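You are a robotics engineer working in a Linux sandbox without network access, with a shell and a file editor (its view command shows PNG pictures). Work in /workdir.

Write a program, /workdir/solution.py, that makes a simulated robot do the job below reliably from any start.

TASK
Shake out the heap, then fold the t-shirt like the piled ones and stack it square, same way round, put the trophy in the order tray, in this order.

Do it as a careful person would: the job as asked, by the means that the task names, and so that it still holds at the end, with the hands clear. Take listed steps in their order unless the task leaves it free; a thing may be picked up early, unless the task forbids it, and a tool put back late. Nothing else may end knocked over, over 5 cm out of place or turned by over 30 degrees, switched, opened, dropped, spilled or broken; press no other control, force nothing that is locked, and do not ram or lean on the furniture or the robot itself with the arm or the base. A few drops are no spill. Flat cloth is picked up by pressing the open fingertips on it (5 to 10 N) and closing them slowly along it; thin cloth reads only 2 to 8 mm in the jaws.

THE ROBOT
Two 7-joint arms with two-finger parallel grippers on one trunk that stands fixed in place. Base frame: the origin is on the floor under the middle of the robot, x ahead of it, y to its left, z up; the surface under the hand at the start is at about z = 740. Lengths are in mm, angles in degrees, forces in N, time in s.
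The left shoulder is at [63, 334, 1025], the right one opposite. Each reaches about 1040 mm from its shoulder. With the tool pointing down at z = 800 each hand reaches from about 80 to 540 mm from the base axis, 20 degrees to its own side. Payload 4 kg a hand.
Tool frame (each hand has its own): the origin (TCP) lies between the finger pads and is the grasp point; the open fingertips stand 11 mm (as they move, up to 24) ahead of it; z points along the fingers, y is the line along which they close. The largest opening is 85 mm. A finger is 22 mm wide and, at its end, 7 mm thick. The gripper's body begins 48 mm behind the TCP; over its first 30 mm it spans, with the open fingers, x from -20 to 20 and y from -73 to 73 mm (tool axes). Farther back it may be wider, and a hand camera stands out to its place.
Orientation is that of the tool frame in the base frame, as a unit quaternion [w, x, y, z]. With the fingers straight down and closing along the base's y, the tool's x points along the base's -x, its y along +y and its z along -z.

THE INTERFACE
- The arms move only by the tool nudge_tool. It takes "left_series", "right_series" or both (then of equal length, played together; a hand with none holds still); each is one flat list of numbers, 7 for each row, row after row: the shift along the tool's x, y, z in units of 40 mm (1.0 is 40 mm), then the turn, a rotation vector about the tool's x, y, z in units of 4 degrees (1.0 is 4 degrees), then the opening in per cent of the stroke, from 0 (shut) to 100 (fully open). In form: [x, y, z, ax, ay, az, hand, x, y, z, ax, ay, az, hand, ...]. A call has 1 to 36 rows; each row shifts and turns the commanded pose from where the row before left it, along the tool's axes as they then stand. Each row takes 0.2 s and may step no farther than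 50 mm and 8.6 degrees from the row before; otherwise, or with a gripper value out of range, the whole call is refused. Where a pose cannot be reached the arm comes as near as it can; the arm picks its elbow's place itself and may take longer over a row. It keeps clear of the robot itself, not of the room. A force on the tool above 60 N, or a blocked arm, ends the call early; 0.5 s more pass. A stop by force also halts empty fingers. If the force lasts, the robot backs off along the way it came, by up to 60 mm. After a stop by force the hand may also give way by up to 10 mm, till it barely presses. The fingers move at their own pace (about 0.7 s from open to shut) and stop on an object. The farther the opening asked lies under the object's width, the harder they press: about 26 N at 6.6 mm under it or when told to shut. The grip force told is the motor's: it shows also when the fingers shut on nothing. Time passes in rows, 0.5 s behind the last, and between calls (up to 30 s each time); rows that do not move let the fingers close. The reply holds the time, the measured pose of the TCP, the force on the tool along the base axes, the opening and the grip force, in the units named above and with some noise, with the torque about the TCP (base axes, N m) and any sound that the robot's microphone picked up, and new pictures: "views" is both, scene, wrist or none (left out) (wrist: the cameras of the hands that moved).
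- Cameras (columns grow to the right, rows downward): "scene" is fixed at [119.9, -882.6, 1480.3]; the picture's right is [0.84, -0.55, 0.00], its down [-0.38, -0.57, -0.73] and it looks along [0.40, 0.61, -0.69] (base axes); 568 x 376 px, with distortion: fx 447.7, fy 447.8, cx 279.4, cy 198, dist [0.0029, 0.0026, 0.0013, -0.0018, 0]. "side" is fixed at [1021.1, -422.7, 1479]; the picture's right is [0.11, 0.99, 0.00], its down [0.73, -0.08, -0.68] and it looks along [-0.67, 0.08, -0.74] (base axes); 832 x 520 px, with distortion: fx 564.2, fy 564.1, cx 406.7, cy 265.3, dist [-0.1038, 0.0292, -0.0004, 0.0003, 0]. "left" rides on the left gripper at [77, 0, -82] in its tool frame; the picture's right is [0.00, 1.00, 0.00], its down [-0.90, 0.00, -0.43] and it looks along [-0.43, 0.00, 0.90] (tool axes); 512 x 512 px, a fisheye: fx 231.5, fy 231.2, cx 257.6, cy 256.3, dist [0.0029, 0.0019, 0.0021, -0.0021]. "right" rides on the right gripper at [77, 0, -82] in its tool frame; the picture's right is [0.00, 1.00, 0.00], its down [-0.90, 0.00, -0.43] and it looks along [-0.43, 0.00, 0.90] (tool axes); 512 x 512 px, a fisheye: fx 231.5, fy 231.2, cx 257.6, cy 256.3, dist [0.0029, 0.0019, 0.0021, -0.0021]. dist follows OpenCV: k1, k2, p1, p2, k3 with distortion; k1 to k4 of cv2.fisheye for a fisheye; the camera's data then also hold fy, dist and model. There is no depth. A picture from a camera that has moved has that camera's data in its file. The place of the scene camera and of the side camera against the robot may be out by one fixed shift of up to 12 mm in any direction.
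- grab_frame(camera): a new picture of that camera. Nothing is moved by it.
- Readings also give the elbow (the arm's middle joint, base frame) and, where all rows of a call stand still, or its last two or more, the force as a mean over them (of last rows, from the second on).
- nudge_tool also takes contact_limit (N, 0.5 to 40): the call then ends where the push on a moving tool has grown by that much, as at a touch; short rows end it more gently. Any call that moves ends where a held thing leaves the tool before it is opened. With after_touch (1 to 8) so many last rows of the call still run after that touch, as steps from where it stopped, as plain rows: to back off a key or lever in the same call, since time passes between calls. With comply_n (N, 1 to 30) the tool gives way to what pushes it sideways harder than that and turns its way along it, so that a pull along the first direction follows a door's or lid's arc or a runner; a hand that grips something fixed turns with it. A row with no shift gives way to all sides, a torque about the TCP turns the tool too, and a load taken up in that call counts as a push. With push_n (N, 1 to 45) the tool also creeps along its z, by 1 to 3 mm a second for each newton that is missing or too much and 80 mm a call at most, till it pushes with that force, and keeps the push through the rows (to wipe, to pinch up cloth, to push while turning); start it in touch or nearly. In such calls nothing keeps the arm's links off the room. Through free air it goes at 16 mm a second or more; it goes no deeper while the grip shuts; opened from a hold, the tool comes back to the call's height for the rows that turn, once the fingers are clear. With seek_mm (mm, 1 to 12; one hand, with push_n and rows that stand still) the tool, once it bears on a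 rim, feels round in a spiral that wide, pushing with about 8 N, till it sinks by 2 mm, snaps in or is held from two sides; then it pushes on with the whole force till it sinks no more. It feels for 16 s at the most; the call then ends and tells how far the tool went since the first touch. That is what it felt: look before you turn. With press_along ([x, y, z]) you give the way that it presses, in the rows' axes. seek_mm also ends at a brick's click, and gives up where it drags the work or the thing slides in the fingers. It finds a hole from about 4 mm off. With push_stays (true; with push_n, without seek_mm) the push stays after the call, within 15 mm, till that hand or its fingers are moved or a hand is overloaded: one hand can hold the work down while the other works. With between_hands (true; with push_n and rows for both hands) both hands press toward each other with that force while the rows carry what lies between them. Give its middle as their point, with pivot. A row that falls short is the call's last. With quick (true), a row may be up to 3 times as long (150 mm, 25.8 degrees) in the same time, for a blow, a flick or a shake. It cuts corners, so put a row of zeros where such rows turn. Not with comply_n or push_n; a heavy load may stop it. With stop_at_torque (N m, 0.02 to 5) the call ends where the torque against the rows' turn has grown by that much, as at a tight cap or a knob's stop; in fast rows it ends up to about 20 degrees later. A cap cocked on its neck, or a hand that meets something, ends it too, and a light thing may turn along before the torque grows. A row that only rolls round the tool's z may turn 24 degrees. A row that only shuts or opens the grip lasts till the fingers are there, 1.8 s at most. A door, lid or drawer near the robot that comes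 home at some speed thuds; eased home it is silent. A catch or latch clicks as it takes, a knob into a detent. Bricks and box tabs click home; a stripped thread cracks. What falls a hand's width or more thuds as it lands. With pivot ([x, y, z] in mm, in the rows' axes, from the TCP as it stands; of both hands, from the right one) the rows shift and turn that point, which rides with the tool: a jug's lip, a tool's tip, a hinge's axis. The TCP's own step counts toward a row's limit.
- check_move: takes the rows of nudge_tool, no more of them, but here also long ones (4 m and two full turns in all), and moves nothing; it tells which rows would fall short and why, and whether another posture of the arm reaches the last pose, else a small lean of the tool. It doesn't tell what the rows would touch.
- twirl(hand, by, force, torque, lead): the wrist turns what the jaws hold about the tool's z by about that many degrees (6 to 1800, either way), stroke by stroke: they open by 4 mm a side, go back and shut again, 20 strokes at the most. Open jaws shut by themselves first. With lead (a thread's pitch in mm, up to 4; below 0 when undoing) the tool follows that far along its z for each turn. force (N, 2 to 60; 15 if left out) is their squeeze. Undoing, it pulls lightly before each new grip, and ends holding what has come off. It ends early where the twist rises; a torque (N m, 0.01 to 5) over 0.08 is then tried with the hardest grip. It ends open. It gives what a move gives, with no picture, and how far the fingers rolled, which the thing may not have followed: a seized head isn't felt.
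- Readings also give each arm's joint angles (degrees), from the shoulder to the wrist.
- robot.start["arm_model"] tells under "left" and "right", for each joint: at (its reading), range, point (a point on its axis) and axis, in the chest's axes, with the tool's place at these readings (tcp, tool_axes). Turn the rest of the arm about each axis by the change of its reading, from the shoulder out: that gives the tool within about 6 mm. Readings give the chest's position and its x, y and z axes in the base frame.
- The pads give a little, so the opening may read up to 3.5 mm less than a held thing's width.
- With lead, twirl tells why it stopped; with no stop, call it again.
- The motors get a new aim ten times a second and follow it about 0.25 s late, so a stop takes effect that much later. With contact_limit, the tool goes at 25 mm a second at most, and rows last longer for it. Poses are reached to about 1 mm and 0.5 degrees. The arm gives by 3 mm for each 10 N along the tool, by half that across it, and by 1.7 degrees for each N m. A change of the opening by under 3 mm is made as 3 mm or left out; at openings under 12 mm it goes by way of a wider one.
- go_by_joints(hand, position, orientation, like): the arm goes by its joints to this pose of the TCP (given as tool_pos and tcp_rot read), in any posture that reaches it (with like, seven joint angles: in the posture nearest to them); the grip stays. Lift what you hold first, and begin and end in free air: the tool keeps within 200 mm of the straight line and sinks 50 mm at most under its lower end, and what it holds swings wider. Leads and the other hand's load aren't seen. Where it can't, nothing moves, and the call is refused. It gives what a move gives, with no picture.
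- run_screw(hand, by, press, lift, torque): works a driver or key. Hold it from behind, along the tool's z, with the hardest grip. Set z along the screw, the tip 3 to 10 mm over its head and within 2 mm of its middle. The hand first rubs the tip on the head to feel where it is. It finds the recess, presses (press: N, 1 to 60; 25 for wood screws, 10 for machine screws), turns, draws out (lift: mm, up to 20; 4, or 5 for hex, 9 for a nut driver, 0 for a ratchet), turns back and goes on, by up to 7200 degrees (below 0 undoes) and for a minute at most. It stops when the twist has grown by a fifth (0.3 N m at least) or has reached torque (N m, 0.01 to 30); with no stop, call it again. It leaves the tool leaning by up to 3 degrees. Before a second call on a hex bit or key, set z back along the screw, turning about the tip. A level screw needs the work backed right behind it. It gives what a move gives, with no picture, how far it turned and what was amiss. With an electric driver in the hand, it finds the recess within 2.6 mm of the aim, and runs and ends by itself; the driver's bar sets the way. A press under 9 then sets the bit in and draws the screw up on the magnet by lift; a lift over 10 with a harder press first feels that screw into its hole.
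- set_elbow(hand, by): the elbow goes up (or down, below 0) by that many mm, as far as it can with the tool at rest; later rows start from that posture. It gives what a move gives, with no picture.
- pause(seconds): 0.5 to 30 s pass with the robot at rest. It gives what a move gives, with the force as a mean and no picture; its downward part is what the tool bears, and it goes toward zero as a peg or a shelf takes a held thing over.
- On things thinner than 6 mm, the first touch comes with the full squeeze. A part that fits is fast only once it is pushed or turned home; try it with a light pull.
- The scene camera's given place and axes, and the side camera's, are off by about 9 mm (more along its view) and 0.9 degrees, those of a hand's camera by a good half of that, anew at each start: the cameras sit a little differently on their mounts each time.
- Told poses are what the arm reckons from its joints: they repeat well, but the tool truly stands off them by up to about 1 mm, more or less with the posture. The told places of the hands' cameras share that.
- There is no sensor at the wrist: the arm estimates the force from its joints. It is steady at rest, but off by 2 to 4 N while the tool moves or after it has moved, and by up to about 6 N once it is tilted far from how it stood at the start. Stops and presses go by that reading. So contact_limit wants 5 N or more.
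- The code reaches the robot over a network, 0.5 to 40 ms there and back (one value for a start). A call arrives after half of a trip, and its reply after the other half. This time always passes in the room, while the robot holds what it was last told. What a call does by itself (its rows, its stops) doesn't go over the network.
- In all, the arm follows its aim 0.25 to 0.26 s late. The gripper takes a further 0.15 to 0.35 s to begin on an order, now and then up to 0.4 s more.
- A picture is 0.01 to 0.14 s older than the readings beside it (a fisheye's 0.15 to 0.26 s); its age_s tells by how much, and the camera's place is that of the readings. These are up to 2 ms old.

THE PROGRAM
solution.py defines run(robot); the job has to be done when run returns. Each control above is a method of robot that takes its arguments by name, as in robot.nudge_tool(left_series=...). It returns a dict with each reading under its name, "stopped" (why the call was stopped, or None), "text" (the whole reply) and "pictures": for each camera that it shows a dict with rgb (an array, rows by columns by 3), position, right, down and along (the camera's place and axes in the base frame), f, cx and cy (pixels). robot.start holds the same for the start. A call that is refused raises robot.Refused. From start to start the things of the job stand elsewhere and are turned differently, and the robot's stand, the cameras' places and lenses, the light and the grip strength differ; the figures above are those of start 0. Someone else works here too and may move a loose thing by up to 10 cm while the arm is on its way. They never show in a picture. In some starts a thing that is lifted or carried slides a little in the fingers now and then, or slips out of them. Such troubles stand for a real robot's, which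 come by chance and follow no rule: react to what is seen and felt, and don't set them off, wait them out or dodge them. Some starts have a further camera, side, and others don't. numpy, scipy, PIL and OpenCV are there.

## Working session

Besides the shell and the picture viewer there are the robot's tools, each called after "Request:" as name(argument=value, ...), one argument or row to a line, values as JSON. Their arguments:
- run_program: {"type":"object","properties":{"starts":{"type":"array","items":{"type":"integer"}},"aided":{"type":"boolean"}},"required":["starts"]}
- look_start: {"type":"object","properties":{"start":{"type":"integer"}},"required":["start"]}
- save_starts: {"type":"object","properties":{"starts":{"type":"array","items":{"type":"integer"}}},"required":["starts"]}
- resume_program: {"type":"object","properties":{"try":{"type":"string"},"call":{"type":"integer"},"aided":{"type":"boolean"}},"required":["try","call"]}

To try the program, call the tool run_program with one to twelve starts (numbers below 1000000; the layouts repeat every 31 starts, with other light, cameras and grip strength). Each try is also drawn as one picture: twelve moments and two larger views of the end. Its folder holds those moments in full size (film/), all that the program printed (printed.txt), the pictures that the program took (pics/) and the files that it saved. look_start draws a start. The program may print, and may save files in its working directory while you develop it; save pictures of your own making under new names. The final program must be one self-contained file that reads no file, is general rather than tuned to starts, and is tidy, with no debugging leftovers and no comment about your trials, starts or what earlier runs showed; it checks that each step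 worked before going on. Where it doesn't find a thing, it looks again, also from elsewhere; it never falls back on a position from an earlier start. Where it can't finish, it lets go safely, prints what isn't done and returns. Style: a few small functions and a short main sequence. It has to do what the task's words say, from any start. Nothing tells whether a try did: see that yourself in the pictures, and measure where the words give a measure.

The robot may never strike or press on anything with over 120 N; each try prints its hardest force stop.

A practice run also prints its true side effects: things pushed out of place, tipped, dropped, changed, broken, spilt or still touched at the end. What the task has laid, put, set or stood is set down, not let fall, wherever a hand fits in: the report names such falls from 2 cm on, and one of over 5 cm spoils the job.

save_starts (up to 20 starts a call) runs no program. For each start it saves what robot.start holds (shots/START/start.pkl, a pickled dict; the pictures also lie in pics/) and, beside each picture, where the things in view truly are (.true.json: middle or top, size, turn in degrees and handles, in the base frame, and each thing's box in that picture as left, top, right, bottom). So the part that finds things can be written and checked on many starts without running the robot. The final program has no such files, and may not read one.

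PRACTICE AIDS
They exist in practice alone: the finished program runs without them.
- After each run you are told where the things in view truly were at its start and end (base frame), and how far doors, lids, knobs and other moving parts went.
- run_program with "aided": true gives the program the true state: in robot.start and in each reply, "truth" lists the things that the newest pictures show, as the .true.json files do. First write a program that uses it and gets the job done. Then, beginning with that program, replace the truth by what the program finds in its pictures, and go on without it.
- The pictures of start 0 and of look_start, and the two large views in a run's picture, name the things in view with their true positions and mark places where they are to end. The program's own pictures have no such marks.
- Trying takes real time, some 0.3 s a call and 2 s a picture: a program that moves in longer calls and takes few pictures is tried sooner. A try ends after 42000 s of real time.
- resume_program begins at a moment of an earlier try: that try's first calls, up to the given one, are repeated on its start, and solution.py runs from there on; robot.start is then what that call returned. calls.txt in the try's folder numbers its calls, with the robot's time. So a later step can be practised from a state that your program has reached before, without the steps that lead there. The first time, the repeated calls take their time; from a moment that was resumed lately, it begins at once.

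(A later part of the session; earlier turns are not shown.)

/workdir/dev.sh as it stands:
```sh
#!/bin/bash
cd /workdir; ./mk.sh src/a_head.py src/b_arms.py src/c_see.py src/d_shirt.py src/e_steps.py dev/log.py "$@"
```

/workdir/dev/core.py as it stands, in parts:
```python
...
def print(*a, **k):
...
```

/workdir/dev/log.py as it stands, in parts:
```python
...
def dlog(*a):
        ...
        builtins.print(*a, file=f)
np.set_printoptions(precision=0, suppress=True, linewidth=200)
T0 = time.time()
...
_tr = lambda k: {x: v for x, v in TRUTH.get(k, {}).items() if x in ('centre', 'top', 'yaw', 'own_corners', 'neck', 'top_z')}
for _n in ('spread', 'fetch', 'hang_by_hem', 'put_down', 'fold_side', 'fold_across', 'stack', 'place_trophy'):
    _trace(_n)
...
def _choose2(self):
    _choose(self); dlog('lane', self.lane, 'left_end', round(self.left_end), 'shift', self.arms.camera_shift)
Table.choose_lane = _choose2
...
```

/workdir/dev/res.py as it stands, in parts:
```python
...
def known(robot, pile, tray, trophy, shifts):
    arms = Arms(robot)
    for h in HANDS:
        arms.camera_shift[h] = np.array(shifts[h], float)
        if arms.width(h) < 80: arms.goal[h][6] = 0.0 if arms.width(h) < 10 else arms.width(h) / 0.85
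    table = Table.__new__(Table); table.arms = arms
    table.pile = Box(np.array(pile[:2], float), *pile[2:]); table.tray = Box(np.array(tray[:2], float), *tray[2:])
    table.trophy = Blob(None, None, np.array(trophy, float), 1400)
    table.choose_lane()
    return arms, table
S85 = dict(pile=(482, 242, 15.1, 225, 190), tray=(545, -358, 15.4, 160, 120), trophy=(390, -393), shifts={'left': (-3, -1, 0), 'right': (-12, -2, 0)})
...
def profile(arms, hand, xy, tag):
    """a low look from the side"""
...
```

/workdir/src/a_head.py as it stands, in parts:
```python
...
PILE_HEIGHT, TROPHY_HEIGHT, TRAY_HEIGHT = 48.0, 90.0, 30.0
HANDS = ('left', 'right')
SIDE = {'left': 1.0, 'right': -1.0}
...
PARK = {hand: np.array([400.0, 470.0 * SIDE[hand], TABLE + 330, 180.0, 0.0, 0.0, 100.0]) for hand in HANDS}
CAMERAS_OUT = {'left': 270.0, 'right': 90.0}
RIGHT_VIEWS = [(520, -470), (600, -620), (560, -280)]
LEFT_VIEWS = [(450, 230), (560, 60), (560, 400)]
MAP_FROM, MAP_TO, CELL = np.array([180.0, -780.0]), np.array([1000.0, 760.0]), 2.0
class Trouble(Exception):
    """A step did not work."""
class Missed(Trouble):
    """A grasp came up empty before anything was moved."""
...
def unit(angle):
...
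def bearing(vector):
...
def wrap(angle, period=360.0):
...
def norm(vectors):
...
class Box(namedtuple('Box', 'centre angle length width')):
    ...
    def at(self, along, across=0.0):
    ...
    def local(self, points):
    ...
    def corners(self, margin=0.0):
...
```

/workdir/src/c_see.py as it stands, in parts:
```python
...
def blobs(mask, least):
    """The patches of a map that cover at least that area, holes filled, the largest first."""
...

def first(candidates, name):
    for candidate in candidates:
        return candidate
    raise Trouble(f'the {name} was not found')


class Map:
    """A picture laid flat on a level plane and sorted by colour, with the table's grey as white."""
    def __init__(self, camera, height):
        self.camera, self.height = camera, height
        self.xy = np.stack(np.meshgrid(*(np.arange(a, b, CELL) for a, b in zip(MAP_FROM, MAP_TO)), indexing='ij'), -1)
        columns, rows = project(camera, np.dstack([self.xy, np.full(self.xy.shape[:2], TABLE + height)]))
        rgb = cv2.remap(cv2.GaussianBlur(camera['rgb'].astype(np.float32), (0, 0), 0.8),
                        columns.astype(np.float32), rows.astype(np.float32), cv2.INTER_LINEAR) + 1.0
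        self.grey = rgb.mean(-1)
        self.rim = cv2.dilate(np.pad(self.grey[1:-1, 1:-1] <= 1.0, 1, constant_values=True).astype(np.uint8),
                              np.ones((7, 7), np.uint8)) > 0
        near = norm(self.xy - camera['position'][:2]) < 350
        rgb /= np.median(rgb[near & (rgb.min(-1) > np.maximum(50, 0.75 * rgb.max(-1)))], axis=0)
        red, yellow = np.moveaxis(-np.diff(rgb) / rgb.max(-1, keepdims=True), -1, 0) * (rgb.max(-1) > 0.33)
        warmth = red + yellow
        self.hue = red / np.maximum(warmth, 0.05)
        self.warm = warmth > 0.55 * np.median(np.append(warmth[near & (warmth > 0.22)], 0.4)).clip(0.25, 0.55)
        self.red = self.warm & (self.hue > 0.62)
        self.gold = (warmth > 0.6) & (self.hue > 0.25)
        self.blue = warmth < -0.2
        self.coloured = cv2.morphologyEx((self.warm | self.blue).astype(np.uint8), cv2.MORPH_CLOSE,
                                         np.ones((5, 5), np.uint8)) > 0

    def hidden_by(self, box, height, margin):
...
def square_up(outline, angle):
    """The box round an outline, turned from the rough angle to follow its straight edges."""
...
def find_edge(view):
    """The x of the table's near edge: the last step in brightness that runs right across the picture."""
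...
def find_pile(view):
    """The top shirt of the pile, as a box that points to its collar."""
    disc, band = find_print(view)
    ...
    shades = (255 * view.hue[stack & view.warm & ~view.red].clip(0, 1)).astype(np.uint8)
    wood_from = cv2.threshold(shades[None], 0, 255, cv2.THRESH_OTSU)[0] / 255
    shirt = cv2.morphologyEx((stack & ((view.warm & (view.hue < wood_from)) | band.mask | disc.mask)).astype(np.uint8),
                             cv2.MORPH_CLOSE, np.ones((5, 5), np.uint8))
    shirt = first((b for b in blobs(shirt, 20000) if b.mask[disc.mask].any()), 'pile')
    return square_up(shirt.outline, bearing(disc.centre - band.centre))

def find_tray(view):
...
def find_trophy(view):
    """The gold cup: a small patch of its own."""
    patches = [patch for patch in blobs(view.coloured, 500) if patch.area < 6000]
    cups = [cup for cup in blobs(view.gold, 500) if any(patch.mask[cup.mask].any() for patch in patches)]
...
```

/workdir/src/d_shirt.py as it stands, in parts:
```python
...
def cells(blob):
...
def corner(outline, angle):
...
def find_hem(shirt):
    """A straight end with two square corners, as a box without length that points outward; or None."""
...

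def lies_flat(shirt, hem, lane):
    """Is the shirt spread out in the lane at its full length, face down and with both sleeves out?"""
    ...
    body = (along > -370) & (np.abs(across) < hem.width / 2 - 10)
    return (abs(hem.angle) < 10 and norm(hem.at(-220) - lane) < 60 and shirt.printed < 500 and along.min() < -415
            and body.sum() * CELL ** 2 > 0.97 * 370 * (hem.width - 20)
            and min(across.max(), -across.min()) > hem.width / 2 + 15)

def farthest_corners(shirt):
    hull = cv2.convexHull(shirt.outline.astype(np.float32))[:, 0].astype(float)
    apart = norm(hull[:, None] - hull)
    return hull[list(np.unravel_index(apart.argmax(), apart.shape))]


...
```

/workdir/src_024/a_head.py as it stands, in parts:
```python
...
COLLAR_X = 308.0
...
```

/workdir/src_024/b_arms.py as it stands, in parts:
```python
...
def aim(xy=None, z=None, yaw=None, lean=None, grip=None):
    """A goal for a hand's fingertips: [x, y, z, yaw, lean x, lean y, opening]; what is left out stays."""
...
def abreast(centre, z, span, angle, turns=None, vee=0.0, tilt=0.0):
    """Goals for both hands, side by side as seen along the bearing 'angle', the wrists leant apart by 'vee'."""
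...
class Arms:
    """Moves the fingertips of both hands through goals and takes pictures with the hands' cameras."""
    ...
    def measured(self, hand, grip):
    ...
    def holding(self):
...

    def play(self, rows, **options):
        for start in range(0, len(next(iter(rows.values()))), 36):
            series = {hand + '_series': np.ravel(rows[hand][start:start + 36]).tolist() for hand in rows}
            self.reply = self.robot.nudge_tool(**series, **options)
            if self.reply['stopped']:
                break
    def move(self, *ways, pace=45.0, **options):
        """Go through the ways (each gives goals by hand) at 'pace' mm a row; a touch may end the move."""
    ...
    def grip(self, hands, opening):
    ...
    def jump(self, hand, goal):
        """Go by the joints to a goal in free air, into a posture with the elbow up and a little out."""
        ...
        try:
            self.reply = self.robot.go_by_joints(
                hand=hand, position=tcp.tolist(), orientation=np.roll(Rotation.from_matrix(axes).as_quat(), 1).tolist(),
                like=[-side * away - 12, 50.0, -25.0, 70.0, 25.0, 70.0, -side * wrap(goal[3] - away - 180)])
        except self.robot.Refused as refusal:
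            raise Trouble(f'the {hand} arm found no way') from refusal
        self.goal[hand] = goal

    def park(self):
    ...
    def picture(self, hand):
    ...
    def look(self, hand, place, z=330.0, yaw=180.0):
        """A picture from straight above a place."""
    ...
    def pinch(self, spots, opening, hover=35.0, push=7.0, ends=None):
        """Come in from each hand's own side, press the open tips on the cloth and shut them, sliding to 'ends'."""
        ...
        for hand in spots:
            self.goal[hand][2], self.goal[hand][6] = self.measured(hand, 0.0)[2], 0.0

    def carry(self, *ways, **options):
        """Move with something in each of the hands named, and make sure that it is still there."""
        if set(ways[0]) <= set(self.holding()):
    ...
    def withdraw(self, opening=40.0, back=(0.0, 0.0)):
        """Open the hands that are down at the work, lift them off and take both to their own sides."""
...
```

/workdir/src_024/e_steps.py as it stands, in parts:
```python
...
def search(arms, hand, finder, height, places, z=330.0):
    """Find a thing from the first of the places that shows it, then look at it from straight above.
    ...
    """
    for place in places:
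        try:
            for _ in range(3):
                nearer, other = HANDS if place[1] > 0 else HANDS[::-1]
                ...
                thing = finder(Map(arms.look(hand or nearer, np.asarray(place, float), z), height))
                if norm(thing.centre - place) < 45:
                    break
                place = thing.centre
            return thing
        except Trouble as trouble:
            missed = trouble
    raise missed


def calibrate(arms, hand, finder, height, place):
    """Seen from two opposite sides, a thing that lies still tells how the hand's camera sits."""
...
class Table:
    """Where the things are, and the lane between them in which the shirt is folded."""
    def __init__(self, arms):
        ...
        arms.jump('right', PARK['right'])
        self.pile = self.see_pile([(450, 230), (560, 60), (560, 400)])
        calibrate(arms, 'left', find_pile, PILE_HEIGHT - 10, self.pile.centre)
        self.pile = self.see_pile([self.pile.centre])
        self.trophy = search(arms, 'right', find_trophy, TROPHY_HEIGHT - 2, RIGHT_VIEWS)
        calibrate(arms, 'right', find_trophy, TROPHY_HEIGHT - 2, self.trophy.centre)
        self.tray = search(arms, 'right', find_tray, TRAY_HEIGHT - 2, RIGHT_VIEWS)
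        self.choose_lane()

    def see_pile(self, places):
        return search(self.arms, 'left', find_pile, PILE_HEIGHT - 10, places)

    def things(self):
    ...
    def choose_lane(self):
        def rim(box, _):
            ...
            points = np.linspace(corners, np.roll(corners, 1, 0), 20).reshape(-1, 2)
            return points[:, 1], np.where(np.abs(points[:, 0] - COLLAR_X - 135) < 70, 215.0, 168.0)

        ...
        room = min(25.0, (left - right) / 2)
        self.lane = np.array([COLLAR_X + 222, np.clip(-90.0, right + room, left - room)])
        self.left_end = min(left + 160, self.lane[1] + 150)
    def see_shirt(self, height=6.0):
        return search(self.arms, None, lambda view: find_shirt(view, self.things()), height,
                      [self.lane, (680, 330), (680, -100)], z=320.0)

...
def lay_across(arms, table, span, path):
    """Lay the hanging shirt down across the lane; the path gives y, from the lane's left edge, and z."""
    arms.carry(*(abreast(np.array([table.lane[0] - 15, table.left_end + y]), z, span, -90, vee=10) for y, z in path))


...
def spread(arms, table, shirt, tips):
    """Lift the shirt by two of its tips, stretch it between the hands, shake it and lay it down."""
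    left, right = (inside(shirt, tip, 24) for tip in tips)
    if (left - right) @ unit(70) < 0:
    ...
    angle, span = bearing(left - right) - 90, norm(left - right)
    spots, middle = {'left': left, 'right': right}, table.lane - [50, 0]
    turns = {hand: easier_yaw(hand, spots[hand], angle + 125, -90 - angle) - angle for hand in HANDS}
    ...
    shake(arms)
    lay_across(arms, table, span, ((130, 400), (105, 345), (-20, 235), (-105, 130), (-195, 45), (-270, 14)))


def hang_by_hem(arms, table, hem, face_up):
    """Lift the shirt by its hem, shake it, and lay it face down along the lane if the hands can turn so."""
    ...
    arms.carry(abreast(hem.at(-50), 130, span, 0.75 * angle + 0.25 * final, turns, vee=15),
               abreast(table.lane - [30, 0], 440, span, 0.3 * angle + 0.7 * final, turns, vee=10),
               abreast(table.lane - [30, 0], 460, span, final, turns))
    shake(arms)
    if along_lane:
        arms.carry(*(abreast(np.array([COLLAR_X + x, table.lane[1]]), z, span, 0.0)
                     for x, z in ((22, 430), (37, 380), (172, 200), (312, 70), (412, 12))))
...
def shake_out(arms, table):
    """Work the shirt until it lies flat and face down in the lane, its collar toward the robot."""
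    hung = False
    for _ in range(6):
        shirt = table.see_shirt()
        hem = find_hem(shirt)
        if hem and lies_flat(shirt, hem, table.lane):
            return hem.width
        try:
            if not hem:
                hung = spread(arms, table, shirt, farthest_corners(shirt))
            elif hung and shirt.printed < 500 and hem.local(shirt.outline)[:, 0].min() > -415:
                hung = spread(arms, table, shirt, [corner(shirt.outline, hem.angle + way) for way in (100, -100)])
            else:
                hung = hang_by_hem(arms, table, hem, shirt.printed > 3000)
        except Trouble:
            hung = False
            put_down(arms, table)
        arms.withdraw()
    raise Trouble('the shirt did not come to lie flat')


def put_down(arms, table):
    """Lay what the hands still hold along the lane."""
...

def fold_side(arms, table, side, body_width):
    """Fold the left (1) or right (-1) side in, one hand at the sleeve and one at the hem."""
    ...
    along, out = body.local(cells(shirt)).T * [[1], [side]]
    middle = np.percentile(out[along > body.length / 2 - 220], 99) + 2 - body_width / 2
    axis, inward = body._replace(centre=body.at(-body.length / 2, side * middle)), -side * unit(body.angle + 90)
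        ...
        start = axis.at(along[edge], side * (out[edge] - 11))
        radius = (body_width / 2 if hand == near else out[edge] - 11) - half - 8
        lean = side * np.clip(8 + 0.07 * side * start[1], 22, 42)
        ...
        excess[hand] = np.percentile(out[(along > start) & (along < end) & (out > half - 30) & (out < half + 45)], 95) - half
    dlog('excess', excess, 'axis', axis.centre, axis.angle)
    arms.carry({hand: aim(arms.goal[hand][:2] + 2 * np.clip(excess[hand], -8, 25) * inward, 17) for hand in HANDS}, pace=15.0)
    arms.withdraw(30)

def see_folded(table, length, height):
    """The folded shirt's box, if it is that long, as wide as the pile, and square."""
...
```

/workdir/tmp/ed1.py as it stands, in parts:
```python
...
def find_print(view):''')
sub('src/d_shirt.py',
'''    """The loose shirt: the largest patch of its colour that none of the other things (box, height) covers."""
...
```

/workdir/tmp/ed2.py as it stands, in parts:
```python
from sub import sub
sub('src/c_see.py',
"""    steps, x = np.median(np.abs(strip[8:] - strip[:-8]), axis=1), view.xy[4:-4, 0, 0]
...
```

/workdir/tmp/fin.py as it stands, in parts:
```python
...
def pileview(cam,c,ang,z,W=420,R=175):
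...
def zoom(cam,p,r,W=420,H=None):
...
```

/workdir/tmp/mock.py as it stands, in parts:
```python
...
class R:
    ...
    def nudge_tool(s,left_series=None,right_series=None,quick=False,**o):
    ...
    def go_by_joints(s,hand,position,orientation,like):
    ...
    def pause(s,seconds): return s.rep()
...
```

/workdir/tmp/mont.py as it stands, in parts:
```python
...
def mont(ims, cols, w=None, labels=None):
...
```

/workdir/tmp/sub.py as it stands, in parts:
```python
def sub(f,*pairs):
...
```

```bash
cd /workdir/tmp && cat > ed3.py <<'EOF'
from sub import sub
sub('src/d_shirt.py',
'''    return (abs(hem.angle) < 10 and norm(hem.at(-220) - lane) < 60 and shirt.printed < 500 and along.min() < -415
''',
'''    return (abs(hem.angle) < 10 and norm(hem.at(-220) - lane) < 60 and shirt.printed < 500 and shows_collar(shirt, hem)
''',
'''def lies_flat(shirt, hem, lane):''',
'''def shows_collar(shirt, hem):
    """Is the shirt at its full length, or nearly so and with the narrow neck at its far end?"""
    along, across = hem.local(cells(shirt)).T
    return along.min() < -415 or along.min() < -402 and np.ptp(across[along < along.min() + 14]) < 170


def body_width(shirt, hem):
    along = hem.local(cells(shirt))[:, 0]
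    return ((along > -220) & (along < -40)).sum() * CELL ** 2 / 180


def lies_flat(shirt, hem, lane):''',
'''def farthest_corners(shirt):
    hull = cv2.convexHull(shirt.outline.astype(np.float32))[:, 0].astype(float)
    apart = norm(hull[:, None] - hull)
    return hull[list(np.unravel_index(apart.argmax(), apart.shape))]
''',
'''def next_tips(shirt, laid):
    """The two corners farthest apart; if the shirt was just laid down by these, a third one and the nearer of them."""
    hull = cv2.convexHull(shirt.outline.astype(np.float32))[:, 0].astype(float)
    apart = norm(hull[:, None] - hull)
    tips = hull[list(np.unravel_index(apart.argmax(), apart.shape))]
    if laid is None or norm(tips[:, None] - laid).min(1).max() > 65:
        return tips
    third = hull[np.abs((hull - tips[0]) @ unit(bearing(tips[1] - tips[0]) + 90)).argmax()]
    return [third, tips[norm(tips - third).argmin()]]
''')
sub('src/b_arms.py',
'''            self.goal[hand][2], self.goal[hand][6] = self.measured(hand, 0.0)[2], 0.0
''',
'''            self.goal[hand][2], self.goal[hand][6] = self.measured(hand, 0.0)[2], 0.0
        if not set(spots) <= set(self.holding()):
            raise Missed('a pinch caught no cloth')
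''')
sub('src/e_steps.py',
'''                if norm(thing.centre - place) < 45:
                    break
                place = thing.centre
            return thing
        except Trouble as trouble:
            missed = trouble
    raise missed
''',
'''                if norm(thing.centre - place) < 45:
                    return thing
                place = thing.centre
        except Trouble as trouble:
            failure = trouble
    raise failure
''',
'''    for place in places:
        try:
            for _ in range(3):''',
'''    failure = Trouble('a thing did not keep its place')
    for place in places:
        try:
            for _ in range(4):''',
'''        self.pile = self.see_pile([(450, 230), (560, 60), (560, 400)])
        calibrate(arms, 'left', find_pile, PILE_HEIGHT - 10, self.pile.centre)
        self.pile = self.see_pile([self.pile.centre])
        self.trophy = search(arms, 'right', find_trophy, TROPHY_HEIGHT - 2, RIGHT_VIEWS)
        calibrate(arms, 'right', find_trophy, TROPHY_HEIGHT - 2, self.trophy.centre)
        self.tray = search(arms, 'right', find_tray, TRAY_HEIGHT - 2, RIGHT_VIEWS)
        self.choose_lane()

    def see_pile(self, places):
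        return search(self.arms, 'left', find_pile, PILE_HEIGHT - 10, places)
''',
'''        calibrate(arms, 'left', find_pile, PILE_HEIGHT - 10, self.see_pile().centre)
        self.see_pile(self.pile.centre)
        calibrate(arms, 'right', find_trophy, TROPHY_HEIGHT - 2, self.see_trophy().centre)
        self.see_tray()
        arms.jump('left', PARK['left'])
        self.collar_x = max(330.0, find_edge(Map(arms.look('right', np.array([480.0, -100.0])), 0.0)) + 14)
        self.choose_lane()

    def see_pile(self, *places):
        self.pile = search(self.arms, 'left', find_pile, PILE_HEIGHT - 10, [*places, *LEFT_VIEWS])
        return self.pile

    def see_tray(self, *places):
        self.tray = search(self.arms, 'right', find_tray, TRAY_HEIGHT - 2, [*places, *RIGHT_VIEWS])
        return self.tray

    def see_trophy(self, *places):
        self.trophy = search(self.arms, 'right', find_trophy, TROPHY_HEIGHT - 2, [*places, *RIGHT_VIEWS])
        return self.trophy
''',
"points[:, 0] - COLLAR_X - 135","points[:, 0] - self.collar_x - 135",
"np.array([COLLAR_X + 222,","np.array([self.collar_x + 222,",
"[self.lane, (680, 330), (680, -100)]","[self.lane, (680, 330), (680, -100), (620, 500)]",
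'''    arms.carry(*(abreast(np.array([table.lane[0] - 15, table.left_end + y]), z, span, -90, vee=10) for y, z in path))
''',
'''    arms.carry(*(abreast(np.array([table.lane[0] - 35, table.left_end + y]), z, span, -90, vee=10) for y, z in path))
''',
"table.lane - [50, 0]","table.lane - [70, 0]",
'''    """Lift the shirt by two of its tips, stretch it between the hands, shake it and lay it down."""
''','''    """Lift the shirt by two of its tips, stretch it between the hands, shake it and lay it down; tell where they lie."""
''',
'''((130, 400), (105, 345), (-20, 235), (-105, 130), (-195, 45), (-270, 14)))
''','''((130, 400), (105, 345), (-20, 235), (-105, 130), (-195, 45), (-270, 14)))
    return np.array([arms.goal[hand][:2] for hand in HANDS])
''',
"abreast(table.lane - [30, 0], 440","abreast(table.lane - [50, 0], 440",
"abreast(table.lane - [30, 0], 460","abreast(table.lane - [50, 0], 460",
"np.array([COLLAR_X + x, table.lane[1]])","np.array([table.collar_x + x, table.lane[1]])",
'''    hung = False
    for _ in range(6):
        shirt = table.see_shirt()
        hem = find_hem(shirt)
        if hem and lies_flat(shirt, hem, table.lane):
            return hem.width
        try:
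            if not hem:
                hung = spread(arms, table, shirt, farthest_corners(shirt))
            elif hung and shirt.printed < 500 and hem.local(shirt.outline)[:, 0].min() > -415:
                hung = spread(arms, table, shirt, [corner(shirt.outline, hem.angle + way) for way in (100, -100)])
            else:
                hung = hang_by_hem(arms, table, hem, shirt.printed > 3000)
        except Trouble:
            hung = False
            put_down(arms, table)
        arms.withdraw()
    raise Trouble('the shirt did not come to lie flat')
''',
'''    hung, laid = False, None
    for _ in range(12):
        try:
            shirt = table.see_shirt()
        except Trouble:
            draw_off_pile(arms, table)
            shirt = table.see_shirt()
        hem = find_hem(shirt)
        if hem and lies_flat(shirt, hem, table.lane):
            return body_width(shirt, hem)
        try:
            if not hem:
                hung, laid = False, spread(arms, table, shirt, next_tips(shirt, laid))
            elif hung and shirt.printed < 500 and not shows_collar(shirt, hem):
                sleeves = [corner(shirt.outline, hem.angle + way) for way in (100, -100)]
                hung, laid = False, spread(arms, table, shirt, sleeves)
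            else:
                hung, laid = hang_by_hem(arms, table, hem, shirt.printed > 3000), None
        except Trouble:
            hung, laid = False, None
            put_down(arms, table)
        arms.withdraw()
    raise Trouble('the shirt did not come to lie flat')


def draw_off_pile(arms, table):
    """Take back a shirt that lies badly on the pile."""
    arms.pinch({'left': aim(table.pile.at(55, -30), PILE_HEIGHT + 20, 180, (0, 0))}, 50, hover=60.0)
    arms.carry({'left': aim(z=450)})
    put_down(arms, table)
    arms.withdraw()
    table.see_pile(table.pile.centre)
''',
"def fold_side(arms, table, side, body_width):","def fold_side(arms, table, side, width):",
"2 - body_width / 2","2 - width / 2",
"(body_width / 2 if hand","(width / 2 if hand",
"    dlog('excess', excess, 'axis', axis.centre, axis.angle)\n","",
)
s=open('/workdir/src/e_steps.py').read()
s=s[:s.index('def see_folded')]+'''def see_folded(table, lengths, height):
    """The folded shirt's box, if its length lies between those two and it is square and as wide as the pile."""
    shirt = table.see_shirt(height)
    box = square_up(shirt.outline, 0.0)
    if not (lengths[0] < box.length < lengths[1] and abs(box.width - table.pile.width) < 24
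            and shirt.area > 0.8 * box.length * box.width):
        raise Trouble('the fold is not square')
    return box


def fold_across(arms, table):
    """Lay the collar over the hem, so that the print comes on top."""
    strip = see_folded(table, (395, 475), 12.0)
    crease = min(table.pile.length - 5 - strip.length / 2, 8)
    radius = strip.length / 2 + crease - 36

    def on(along, z, span, tilt=0.0):
        return abreast(strip.at(along), z, span, strip.angle, CAMERAS_OUT, vee=8, tilt=tilt)

    arms.pinch(on(crease - radius, 12, strip.width - 48, 9), 56, push=8.0)
    arms.carry(*(on(crease - radius * np.cos(t), 8 + 150 * np.sin(t) + 25 * t / np.pi, strip.width - 42)
                 for t in np.radians([20, 45, 70, 95, 120, 145, 165, 178])), pace=35.0)
    arms.withdraw(36)


def stack(arms, table):
    """Take the folded shirt by both sides near its shoulders, and draw it onto the pile."""
    pile = table.see_pile(table.pile.centre)
    packet = see_folded(table, (pile.length - 22, pile.length + 24), 22.0)
    hold, span = packet.length / 2 - 62, packet.width - 48

    def on(box, along, z, wider=0.0, tilt=0.0, grip=None):
        across = {hand: SIDE[hand] * unit(box.angle + 90) for hand in HANDS}
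        return {hand: aim(box.at(along) + across[hand] * (span + wider) / 2, z, box.angle + 180,
                          tilt * unit(box.angle) - 18 * across[hand], grip) for hand in HANDS}

    arms.pinch(on(packet, hold, 22, 30), 52, push=9.0, ends=on(packet, hold, 22))
    arms.carry(on(packet, hold - 20, 100), on(packet, hold - 90, PILE_HEIGHT + 175, tilt=10))
    arms.carry(on(pile, hold - 115, PILE_HEIGHT + 175, tilt=10), pace=35.0)
    arms.carry(*(on(pile, hold - back, PILE_HEIGHT + z, tilt=tilt)
                 for back, z, tilt in ((80, 130, 10), (30, 70, 10), (0, 16, 5))), pace=25.0)
    arms.move(on(pile, hold, PILE_HEIGHT + 16, 40, 5, grip=48), pace=4.0)
    arms.withdraw(48)


def check_stack(arms, table):
    """The new top shirt has to show its print the same way round and keep to the pile's edges."""
    arms.park()
    top = find_pile(Map(arms.look('left', table.pile.centre), PILE_HEIGHT + 12))
    if abs(wrap(top.angle - table.pile.angle)) > 8 or norm(top.corners() - table.pile.corners()).max() > 28:
        raise Trouble('the shirt does not lie square on the pile')


def fold_and_stack(arms, table):
    width = shake_out(arms, table)
    for step, *details in ((fold_side, -1, width), (fold_side, 1, width), (fold_across,), (stack,)):
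        persist(3, Missed, step, arms, table, *details)
    check_stack(arms, table)


# ---------------------------------------------------------------- the trophy

def take_trophy(arms, table):
    """Grip the trophy by its cup, after a last look from just above it."""
    arms.move({'right': aim(table.trophy.centre, TROPHY_HEIGHT + 20, 180, (0, 0), 100)})
    if norm(find_trophy(Map(arms.picture('right'), TROPHY_HEIGHT - 2)).centre - table.trophy.centre) > 13:
        raise Missed('the trophy was moved')
    arms.move({'right': aim(z=TROPHY_HEIGHT - 35)}, contact_limit=8.0)
    arms.grip(['right'], 43.0)
    arms.carry({'right': aim(z=TROPHY_HEIGHT + 7)})


def carry_to_tray(arms, table):
    """Bring the trophy over the tray's middle, looking at the tray from just short of it."""
    for _ in range(4):
        arms.carry({'right': aim(table.tray.centre - [60, 0])})
        expected, table.tray = table.tray, find_tray(Map(arms.picture('right'), TRAY_HEIGHT - 2))
        if norm(table.tray.centre - expected.centre) < 15:
            return arms.carry({'right': aim(table.tray.centre)})
    raise Trouble('the tray did not keep its place')


def set_down(arms):
    arms.move({'right': aim(z=TROPHY_HEIGHT - 45)}, contact_limit=6.0)
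    arms.withdraw(100)


def place_trophy(arms, table):
    arms.park()
    for _ in range(6):
        trophy, tray = table.see_trophy(table.trophy.centre), table.see_tray(table.tray.centre)
        if (np.abs(tray.local(trophy.centre)) < np.array([tray.length, tray.width]) / 2 - 25).all():
            return
        try:
            take_trophy(arms, table)
            carry_to_tray(arms, table)
        except Trouble as trouble:
            print('Trying the trophy again:', trouble)
        set_down(arms) if arms.holding() else arms.withdraw(100)
    raise Trouble('the trophy is not in the tray')


# ---------------------------------------------------------------- the job

def persist(tries, kind, step, arms, table, *details):
    """Do a step; after trouble of that kind, lay down what is held and do it anew."""
    for left in reversed(range(tries)):
        try:
            return step(arms, table, *details)
        except kind as trouble:
            put_down(arms, table)
            arms.withdraw()
            if not left:
                raise
            print('Trying again:', trouble)


def run(robot):
    arms, to_do = Arms(robot), ['fold and stack the t-shirt', 'put the trophy in the order tray']
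    try:
        table = Table(arms)
        persist(4, Trouble, fold_and_stack, arms, table)
        to_do.pop(0)
        place_trophy(arms, table)
    except (Trouble, robot.Refused) as trouble:
        print(f'Not done: {"; ".join(to_do)} ({trouble})')
'''
open('/workdir/src/e_steps.py','w').write(s)
sub('dev/log.py',"('spread', 'fetch', 'hang_by_hem', 'put_down', 'fold_side', 'fold_across', 'stack', 'place_trophy')",
"('spread', 'fetch', 'hang_by_hem', 'put_down', 'draw_off_pile', 'fold_side', 'fold_across', 'stack', 'check_stack', 'take_trophy', 'carry_to_tray')",
"dlog('lane', self.lane,","dlog('lane', self.lane, 'collar_x', self.collar_x,",
"np.set_printoptions(","def print(*a):\n    dlog('== PRINT', *a); builtins.print(*a)\nnp.set_printoptions(")
sub('dev/res.py',"    table.choose_lane()","    table.collar_x = 308.0\n    table.choose_lane()")
EOF
python3 ed3.py; cd ..; grep -n -i -B1 -A3 'fold_across' runs/024_start85/log.txt | cut -c1-200 | head -30; head -30 runs/024_start85/calls.txt | cut -c1-150; tail -42 runs/024_start85/calls.txt | cut -c1-120
```

```text
25-[withdraw 6r] t=272.4 real=640  | l [731,15,179] F[0,0,0] w85.1 J[28,58,11,33,-10,77,-21] | r [423,-130,180] F[0,0,1] w85.1 J[-25,26,-50,110,-2,44,71] | c339 sw-8,22
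26:== fold_across
27-<p07 right t=285.0 real=657>
28-    find_shirt [ 539. -103.] area 79012.0 print 0.0 box [ 537. -103.] 0.8 436x190 {'centre': [525, -104, 748], 'top_z': 775, 'own_corners': [[748, -81, 753], [739, -125, 758], [437, -164, 749], [43
29-[pinch 7r] t=303.9 real=690  | l [350,-33,14] F[0,1,-1] w32.8 J[48,38,-4,114,4,19,-146] | r [352,-178,14] F[0,2,2] w32.4 J[12,31,-13,137,16,4,-127] | c150 sw3,8
--
31-[_staged_carry 20r] t=311.6 real=858 stopped in row 5 (left hand): the held thing left the tool; the commanded pose is now the measured one | l [394,-27,102] F[2,1,-1] w0.0 J[35,33,-11,99,0,43,-135
32:!! fold_across Trouble('stopped in row 5 (left hand): the held thing left the tool; the commanded pose is now the measured one')
33:END EXC , line 633, in fold_across
34-    arms.carry(*(on(crease - radius * np.cos(t), 8 + 150 * np.sin(t) + 25 * t / np.pi, strip.width - 38)
35-    ~~~~~~~~~~^^^^^^^^^^^^^^^^^^^^^^^^^^^^^^^^^^^^^^^^^^^^^^^^^^^^^^^^^^^^^^^^^^^^^^^^^^^^^^^^^^^^^^^^^^
36-                 for t in np.radians([20, 45, 70, 95, 120, 145, 165, 178])), pace=35.0)
1 8.1 s go_by_joints
2 16.7 s go_by_joints
3 17.7 s pause
4 17.7 s grab_frame
5 23.7 s go_by_joints
6 24.7 s pause
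7 24.7 s grab_frame
8 35.3 s go_by_joints
9 36.3 s pause
10 36.3 s grab_frame
11 47.0 s go_by_joints
12 48.0 s pause
13 48.0 s grab_frame
14 53.8 s go_by_joints
15 54.8 s pause
16 54.8 s grab_frame
17 56.1 s go_by_joints
18 57.1 s pause
19 57.1 s grab_frame
20 59.8 s go_by_joints
21 60.8 s pause
22 60.8 s grab_frame
23 65.9 s go_by_joints
24 66.9 s pause
25 67.0 s grab_frame
26 77.8 s go_by_joints
27 78.8 s pause
28 78.8 s grab_frame
29 89.8 s go_by_joints
30 90.8 s pause
79 212.1 s go_by_joints
80 216.6 s go_by_joints
81 220.5 s go_by_joints
82 222.6 s nudge_tool
83 225.5 s nudge_tool
84 227.8 s nudge_tool
85 228.8 s pause
86 228.8 s grab_frame
87 229.9 s pause
88 229.9 s grab_frame
89 230.7 s nudge_tool
90 232.0 s nudge_tool
91 234.5 s nudge_tool
92 238.3 s go_by_joints
93 241.4 s go_by_joints
94 242.4 s pause
95 242.4 s grab_frame
96 246.3 s go_by_joints
97 250.9 s go_by_joints
98 255.6 s go_by_joints
99 257.6 s nudge_tool
100 263.9 s nudge_tool
101 266.1 s nudge_tool
102 267.1 s pause
103 267.1 s grab_frame
104 268.2 s pause
105 268.2 s grab_frame
106 269.4 s nudge_tool
107 270.7 s nudge_tool
108 272.4 s nudge_tool
109 277.4 s go_by_joints
110 284.0 s go_by_joints
111 285.0 s pause
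112 285.0 s grab_frame
113 288.8 s go_by_joints
114 296.5 s go_by_joints
115 301.9 s go_by_joints
116 303.9 s nudge_tool
117 310.2 s nudge_tool
118 311.6 s nudge_tool
119 312.6 s pause
120 313.6 s pause
```

```bash
cd /workdir/tmp && cat > ed4.py <<'EOF'
from sub import sub
sub('src/e_steps.py',
"arms.carry({'right': aim(z=TROPHY_HEIGHT + 7)})","arms.carry({'right': aim(z=TROPHY_HEIGHT + 11)})",
"table.tray.centre - [60, 0]","table.tray.centre - [80, 0]",
'''def set_down(arms):
    arms.move({'right': aim(z=TROPHY_HEIGHT - 45)}, contact_limit=6.0)
    arms.withdraw(100)
''','''def set_down(arms, place):
    if arms.holding():
        arms.move({'right': aim(place)})
        arms.move({'right': aim(z=TROPHY_HEIGHT - 45)}, contact_limit=6.0)
    arms.withdraw(100)
''',
'''def carry_to_tray(arms, table):
    """Bring the trophy over the tray's middle, looking at the tray from just short of it."""''',
'''def near_tray(arms, table):
    """Bring the trophy just short of the tray, and tell where the tray's middle is now."""''',
"return arms.carry({'right': aim(table.tray.centre)})","return table.tray.centre",
'''            carry_to_tray(arms, table)
        except Trouble as trouble:
            print('Trying the trophy again:', trouble)
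        set_down(arms) if arms.holding() else arms.withdraw(100)
''','''            set_down(arms, near_tray(arms, table))
        except Trouble as trouble:
            print('Trying again:', trouble)
            set_down(arms, trophy.centre)
''')
sub('dev/log.py',"'carry_to_tray'","'near_tray'")
sub('src/b_arms.py',
'''            self.reply = self.robot.nudge_tool(**series, **options)
''','''            self.order(self.robot.nudge_tool, **series, **options)
''',
'''    def play(self, rows, **options):''','''    def order(self, control, **arguments):
        try:
            self.reply = control(**arguments)
        except self.robot.Refused as refusal:
            raise Trouble(f'a move was refused: {refusal}') from refusal

    def play(self, rows, **options):''',
'''        try:
            self.reply = self.robot.go_by_joints(
                hand=hand, position=tcp.tolist(), orientation=np.roll(Rotation.from_matrix(axes).as_quat(), 1).tolist(),
                like=[-side * away - 12, 50.0, -25.0, 70.0, 25.0, 70.0, -side * wrap(goal[3] - away - 180)])
        except self.robot.Refused as refusal:
            raise Trouble(f'the {hand} arm found no way') from refusal
''','''        self.order(self.robot.go_by_joints, hand=hand, position=tcp.tolist(),
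                   orientation=np.roll(Rotation.from_matrix(axes).as_quat(), 1).tolist(),
                   like=[-side * away - 12, 50.0, -25.0, 70.0, 25.0, 70.0, -side * wrap(goal[3] - away - 180)])
''')
sub('src/c_see.py',
'''        self.coloured = cv2.morphologyEx((self.warm | self.blue).astype(np.uint8), cv2.MORPH_CLOSE,
                                         np.ones((5, 5), np.uint8)) > 0
''','''        self.coloured = closed(self.warm | self.blue)
''',
'''def first(candidates, name):''','''def closed(mask):
    return cv2.morphologyEx(mask.astype(np.uint8), cv2.MORPH_CLOSE, np.ones((5, 5), np.uint8)) > 0


def first(candidates, name):''',
'''    shirt = cv2.morphologyEx((stack & ((view.warm & (view.hue < wood_from)) | band.mask | disc.mask)).astype(np.uint8),
                             cv2.MORPH_CLOSE, np.ones((5, 5), np.uint8))
''','''    shirt = closed(stack & ((view.warm & (view.hue < wood_from)) | band.mask | disc.mask))
''',
"blobs(view.coloured, 500) if patch.area","blobs(closed(view.warm), 500) if patch.area")
EOF
python3 ed4.py; cat > t6.py <<'EOF'
import pickle,glob,re,sys
exec(''.join(open('/workdir/src/'+f).read() for f in('a_head.py','b_arms.py','c_see.py','d_shirt.py','e_steps.py')))
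np.set_printoptions(precision=0,suppress=True,linewidth=200)
for d in sorted(glob.glob('/workdir/runs/01[68]_start*')):
    out=[]
    for p in sorted(glob.glob(d+'/p[0-9]*.pkl')):
        P=pickle.load(open(p,'rb'))
        if 'right' not in P['pics']: continue
        cam=P['pics']['right']; T=[t for t in P['truth'] if t['name']=='trophy']
        if not T or norm(cam['position'][:2]-T[0]['centre'][:2])>160: continue
        try: b=find_trophy(Map(cam,88)); out.append(f"{p[-7:-4]}:{norm(b.centre-T[0]['centre'][:2]):.0f}{'*' if T[0]['centre'][2]>787 else ''}")
        except Trouble: out.append(p[-7:-4]+':NONE')
    print(d[-8:],*out)
EOF
python3 t6.py
```

```text
start310 p07:1 p08:2 p09:1 p10:1
_start43 p08:5 p09:5 p10:5 p11:5
_start54 p06:1 p07:3 p08:2 p09:4 p10:2 p11:4 p12:4
_start55 p07:2 p08:5 p09:4 p10:3 p11:4 p12:2
_start63 p07:3 p08:3 p09:4 p10:4 p11:4 p12:2 p13:2
_start64 p08:2 p09:3 p10:2 p11:3
_start66 p08:6 p09:7 p10:4 p11:7
_start69 p08:7 p09:7 p10:5 p11:7
start100 p08:3 p09:3 p10:2 p11:3
start105 p08:9 p09:8 p10:8 p11:8 p33:2 p34:2 p35:8*
start125 p07:4 p08:3 p09:4 p10:3 p11:3 p12:2
start341 p07:3 p08:1 p09:4 p10:1
_start40 p07:7 p08:4 p09:3 p10:4 p11:3 p12:3
_start52 p07:6 p08:4 p09:3 p10:2 p11:3 p12:4 p31:1 p32:2 p33:2*
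_start53 p07:7 p08:8 p09:7 p10:8 p11:7 p12:1 p26:1 p27:1 p28:7*
_start77 p07:3 p08:3 p09:3 p10:3 p11:3 p12:3 p34:1 p35:6 p36:5*
_start85 p06:11 p07:13 p08:12 p09:13 p10:12 p11:2 p12:5 p25:5 p26:0 p27:1 p28:13*
_start86 p07:6 p08:8 p09:9 p10:7 p11:8 p12:4
_start92 p08:5 p09:5 p10:4 p11:5 p28:1 p29:1 p30:6*
_start95 p08:5 p09:4 p10:5 p11:4 p27:1 p28:4 p29:2
```

```bash
cd /workdir && cat > dev/r4.py <<'EOF'
def _run(robot):
    arms, table = known(robot, **S85)
    persist(3, Missed, fold_across, arms, table)
    dlog('MARK', arms.robot.pause(seconds=0.7)['time_s'])
    persist(3, Missed, stack, arms, table)
    try: check_stack(arms, table)
    except Trouble: pass
    profile(arms, 'right', table.pile.centre - [0, 60], 'profile')
    place_trophy(arms, table)
EOF
./dev.sh dev/res.py dev/r4.py
```

```text
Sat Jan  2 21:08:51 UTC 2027
```

Request:
resume_program(
  try="024_start85",
  call=108,
  aided=true,
)

```text
start 85: the program ran to its end; ended at 430 s after 83 calls; force stops 0; side effects: none; picture: runs/025_start85/film.png
truly, at the start (base frame, mm): printed yellow t-shirt middle [457.0, -49.0, 772.0], its own corners (two of the hem, then the upper outer ends) [[536.0, -45.0, 741.0], [464.0, -54.0, 741.0], [408.0, 49.0, 741.0], [512.0, -126.0, 741.0]], the middle of its top edge [373.0, -27.0, 745.0], 20% lying open; trophy middle [390.0, -393.0, 785.0], turned -161.0 degrees; order tray top [545.0, -358.0, 744.0], turned -75.0 degrees; order tray middle [545.0, -358.0, 755.0], turned -75.0 degrees; folded yellow t-shirt middle [481.0, 242.0, 777.0], turned -75.0 degrees; folded yellow t-shirt middle [494.0, 243.0, 756.0], turned -77.0 degrees; shirt board middle [488.0, 240.0, 743.0], turned -76.0 degrees
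truly, at the end (base frame, mm): printed yellow t-shirt middle [473.0, 230.0, 806.0], its own corners (two of the hem, then the upper outer ends) [[503.0, 291.0, 789.0], [530.0, 220.0, 802.0], [519.0, 200.0, 817.0], [445.0, 290.0, 797.0]], the middle of its top edge [581.0, 266.0, 789.0], 28% lying open; trophy middle [544.0, -359.0, 789.0], turned -161.0 degrees; order tray top [545.0, -358.0, 744.0], turned -75.0 degrees; folded yellow t-shirt middle [481.0, 242.0, 777.0], turned -75.0 degrees; folded yellow t-shirt middle [494.0, 243.0, 756.0], turned -77.0 degrees; order tray middle [545.0, -358.0, 755.0], turned -75.0 degrees; shirt board middle [488.0, 240.0, 743.0], turned -76.0 degrees
```

```bash
cd /workdir; cut -c1-210 runs/025_start85/log.txt; cat > tmp/e.py <<'EOF'
# e.py RUNDIR : packet, final pile and profile of a resumed try
import pickle,glob,cv2,numpy as np,sys,re
sys.path.insert(0,'/workdir/tmp'); sys.path.insert(0,'/workdir/dev')
from fin import zoom,pileview
from mont import mont
d=f'/workdir/runs/{sys.argv[1]}/'
ps=sorted(glob.glob(d+'p[0-9]*.pkl')); qs=sorted(glob.glob(d+'q*.pkl'))
def L(p):
    P=pickle.load(open(p,'rb')); return P['pics'],{t['name'].split()[0]:t for t in P['truth'] if not(t['name'].startswith('folded') and t['centre'][2]<765)}
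G=open(d+'log.txt').read().split('\n')
n=[G[i-1][1:4] for i,l in enumerate(G) if l.startswith('    find_shirt') and G[i-1].startswith('<p')][-1]
c,t=L(d+n+'.pkl'); ims=[pileview(list(c.values())[0],t['printed']['centre'],0,762,450,150)]
c,t=L(ps[-1]); T=t['folded']; ims.append(pileview(c['left'],T['centre'],T['yaw']+90,800,450,150)); print(t['printed'])
if qs:
    c,t=L(qs[-1]); ims+=[zoom(c['right'],(*T['centre'][:2],800),150,450), zoom(c['scene'],(*T['centre'][:2],800),150,450)]
for a in sys.argv[2:]:
    n,cam=a.split(':'); c,t=L(d+f'q{int(n):02d}.pkl'); ims.append(zoom(c[cam],t['printed']['centre'],170,450) if cam in('side','scene') else c[cam]['rgb'][...,::-1].copy())
cv2.imwrite('/workdir/tmp/a.jpg',mont(ims,4,450,['packet','pile','','']+sys.argv[2:]))
EOF
python3 tmp/e.py 025_start85
```

```text
lane [ 530. -104.] collar_x 308.0 left_end 43 shift {'left': array([-3., -1.,  0.]), 'right': array([-12.,  -2.,   0.])}
== fold_across
<p01 right t=285.0 real=1103>
    find_shirt [ 539. -103.] area 78596.0 print 0.0 box [ 538. -103.] 0.8 435x191 {'centre': [525, -104, 748], 'top_z': 775, 'own_corners': [[748, -81, 753], [739, -125, 758], [437, -164, 749], [434, -48, 753]]
[pinch 7r] t=304.1 real=1121  | l [356,-35,14] F[0,1,0] w47.2 J[51,38,-1,115,11,16,-153] | r [356,-177,13] F[0,1,2] w47.5 J[17,31,-9,137,14,4,-128] | c148 sw2,5
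[pinch 5r] t=307.6 real=1179  | l [360,-38,5] F[0,1,9] w4.3 J[52,39,0,115,10,14,-153] | r [358,-176,6] F[0,-1,7] w2.3 J[18,32,-7,137,14,2,-127] | c145 sw1,5
[_staged_carry 20r] t=312.2 real=1247  | l [723,-26,34] F[0,0,2] w4.3 J[22,71,-11,31,3,70,-117] | r [726,-174,38] F[-1,1,1] w2.3 J[3,65,-19,45,10,70,-104] | c156 sw13,19
[grip 1r] t=313.5 real=1265  | l [722,-25,32] F[1,0,1] w30.4 J[22,71,-11,32,3,70,-117] | r [725,-174,36] F[-1,0,0] w30.4 J[3,65,-19,45,10,69,-104] | c157 sw13,19
[withdraw 6r] t=315.2 real=1282  | l [723,62,180] F[1,2,-1] w85.1 J[15,58,-14,32,4,82,-112] | r [725,-265,180] F[-1,1,0] w85.1 J[-4,58,-19,34,8,89,-96] | c335 sw14,19
MARK 316.4
== stack
<p02 left t=322.7 real=1289>
    find_pile [481. 242.] 14.8 225x190 {'centre': [481.0, 242.0, 777.0], 'yaw': -75.0}
<p03 right t=329.9 real=1295>
    find_shirt [ 666. -100.] area 39724.0 print 6924.0 box [672. -99.] 0.8 226x188 {'centre': [667, -101, 755], 'top_z': 780, 'own_corners': [[739, -82, 752], [731, -125, 751], [717, -157, 757], [693, -55, 758]
<p04 right t=333.8 real=1299>
    find_shirt [ 671. -100.] area 39732.0 print 6840.0 box [675. -99.] 0.9 224x186 {'centre': [667, -101, 755], 'top_z': 780, 'own_corners': [[739, -82, 752], [731, -125, 751], [717, -157, 757], [693, -55, 758]
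[pinch 7r] t=348.1 real=1312  | l [723,-15,24] F[0,0,0] w44.5 J[17,73,-13,31,-4,70,-20] | r [726,-183,25] F[0,1,1] w43.9 J[-1,65,-13,49,-6,65,-1] | c181 sw15,14
[pinch 13r] t=351.2 real=1348  | l [727,-39,7] F[-2,3,9] w6.8 J[19,75,-13,30,-5,67,-20] | r [728,-162,8] F[-1,-1,6] w6.5 J[1,67,-13,48,-6,63,-2] | c137 sw15,13
[_staged_carry 7r] t=353.3 real=1378  | l [632,-32,215] F[1,1,1] w5.2 J[21,41,-12,63,-3,59,-29] | r [636,-168,218] F[-1,2,0] w5.6 J[-3,34,-16,76,-9,58,-5] | c150 sw9,10
[_staged_carry 12r] t=356.8 real=1419  | l [403,292,221] F[-1,0,0] w5.2 J[-18,1,-7,123,-24,48,11] | r [436,158,223] F[-1,1,0] w4.0 J[38,32,-16,80,0,50,-35] | c153 sw0,10
[_staged_carry 10r] t=359.5 real=1457  | l [512,322,64] F[-1,0,0] w5.2 J[-17,33,-7,112,-27,31,20] | r [547,188,64] F[0,0,2] w4.0 J[33,58,-16,58,-1,52,-25] | c154 sw5,15
[stack 5r] t=361.0 real=1477  | l [507,341,64] F[1,1,0] w41.6 J[-20,33,-8,112,-27,32,22] | r [553,170,63] F[-1,0,2] w41.2 J[32,58,-16,60,-1,52,-24] | c191 sw5,15
[grip 1r] t=361.7 real=1485  | l [508,341,64] F[0,1,0] w41.6 J[-20,33,-7,112,-27,32,22] | r [553,169,63] F[-1,0,2] w41.2 J[32,58,-16,60,-1,52,-24] | c192 sw5,15
[withdraw 6r] t=363.7 real=1497  | l [506,431,179] F[-1,1,0] w85.1 J[-28,25,-2,99,-21,57,23] | r [552,78,181] F[-2,0,0] w85.1 J[22,43,-20,68,-2,60,-19] | c369 sw1,15
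== check_stack
<p05 left t=375.5 real=1506>
    find_pile [481. 246.] 15.8 232x218 {'centre': [481.0, 242.0, 777.0], 'yaw': -75.0}
<q01 profile> {'top_z': 835, 'own_corners': [[503, 291, 789], [530, 220, 802], [519, 200, 817], [445, 290, 797]], 'neck': [581, 266, 789]}
[profile 4r] t=384.4 real=1514  | l [400,470,330] F[1,0,-1] w85.1 J[-70,16,-61,88,14,84,8] | r [480,42,251] F[-2,1,1] w85.1 J[-16,45,-72,91,22,47,40] | c456 sw19,49
<p06 right t=391.2 real=1520>
    find_trophy [ 390. -393.] 1400.0 0.99 {'centre': [390.0, -393.0, 785.0], 'yaw': -161.0}
<p07 right t=394.8 real=1523>
    find_tray [ 545. -357.] 15.5 160x120 {'centre': [545.0, -358.0, 755.0], 'yaw': -75.0}
== take_trophy
[take_trophy 6r] t=396.6 real=1524  | l [400,470,330] F[0,0,0] w85.1 J[-70,16,-61,88,14,84,8] | r [390,-392,109] F[0,0,1] w85.1 J[-45,26,-46,120,26,44,-17] | c666 sw19,20
<p08 right t=397.6 real=1526>
    find_trophy [ 391. -394.] 1612.0 0.60 {'centre': [390.0, -393.0, 785.0], 'yaw': -161.0}
[take_trophy 2r] t=400.4 real=1528  | l [400,470,330] F[0,0,0] w85.1 J[-70,16,-61,88,14,84,8] | r [390,-393,54] F[0,0,2] w85.1 J[-38,32,-37,124,34,34,-24] | c666 sw19,20
[grip 1r] t=401.9 real=1529  | l [400,470,330] F[0,0,0] w85.1 J[-70,16,-61,88,14,84,8] | r [390,-393,55] F[0,0,2] w43.2 J[-38,32,-37,124,34,34,-24] | c666 sw19,20
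[_staged_carry 2r] t=403.0 real=1530  | l [400,470,330] F[0,0,-1] w85.1 J[-70,16,-61,88,14,84,8] | r [390,-392,102] F[-1,1,-1] w43.2 J[-44,26,-43,121,27,42,-17] | c666 sw19,20
== near_tray
[_staged_carry 2r] t=403.9 real=1531  | l [400,470,330] F[0,0,0] w85.1 J[-70,16,-61,88,14,84,8] | r [466,-358,100] F[-1,0,-2] w43.6 J[-32,34,-42,108,30,49,-24] | c666 sw19,24
<p09 right t=404.9 real=1533>
    find_tray [ 544. -359.] 15.8 157x118 {'centre': [545.0, -358.0, 755.0], 'yaw': -75.0}
[set_down 2r] t=405.9 real=1534  | l [400,470,330] F[0,0,0] w85.1 J[-70,16,-61,88,14,84,8] | r [543,-358,101] F[-1,0,-1] w43.6 J[-27,41,-39,93,30,57,-22] | c667 sw19,26
[set_down 2r] t=408.6 real=1537 stopped in row 2 (right hand): the force on the tool changed by as much as was asked; the commanded pose now lies on the row's line, as far along as the tool got | l [400,470,330
[grip 1r] t=409.7 real=1538  | l [400,470,330] F[0,0,0] w85.1 J[-70,16,-61,88,14,84,8] | r [545,-359,58] F[0,-1,2] w85.1 J[-26,45,-37,95,33,51,-24] | c667 sw19,27
[withdraw 6r] t=412.2 real=1540  | l [400,470,330] F[0,0,0] w85.1 J[-70,16,-61,88,14,84,8] | r [543,-449,180] F[1,0,1] w85.1 J[-39,37,-43,84,26,69,-7] | c666 sw19,27
<p10 right t=416.6 real=1543>
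    find_trophy [ 548. -358.] 1136.0 0.88 {'centre': [544.0, -359.0, 789.0], 'yaw': -161.0}
<p11 right t=420.5 real=1547>
    find_trophy [ 545. -359.] 1308.0 0.94 {'centre': [544.0, -359.0, 789.0], 'yaw': -161.0}
<p12 right t=422.4 real=1549>
    find_tray [ 545. -357.] 15.7 160x120 {'centre': [545.0, -358.0, 755.0], 'yaw': -75.0}
END OK
<p13 right t=425.8 real=1552>
<p14 left t=430.5 real=1556>
{'name': 'printed yellow t-shirt', 'centre': [473.0, 230.0, 806.0], 'corners': [[555.0, 355.0, 805.0], [384.0, 318.0, 805.0], [403.0, 116.0, 793.0], [605.0, 184.0, 795.0]], 'top_z': 835.0, 'own_corners': [[503.0, 291.0, 789.0], [530.0, 220.0, 802.0], [519.0, 200.0, 817.0], [445.0, 290.0, 797.0]], 'lies_open': 0.28, 'neck': [581.0, 266.0, 789.0]}
```

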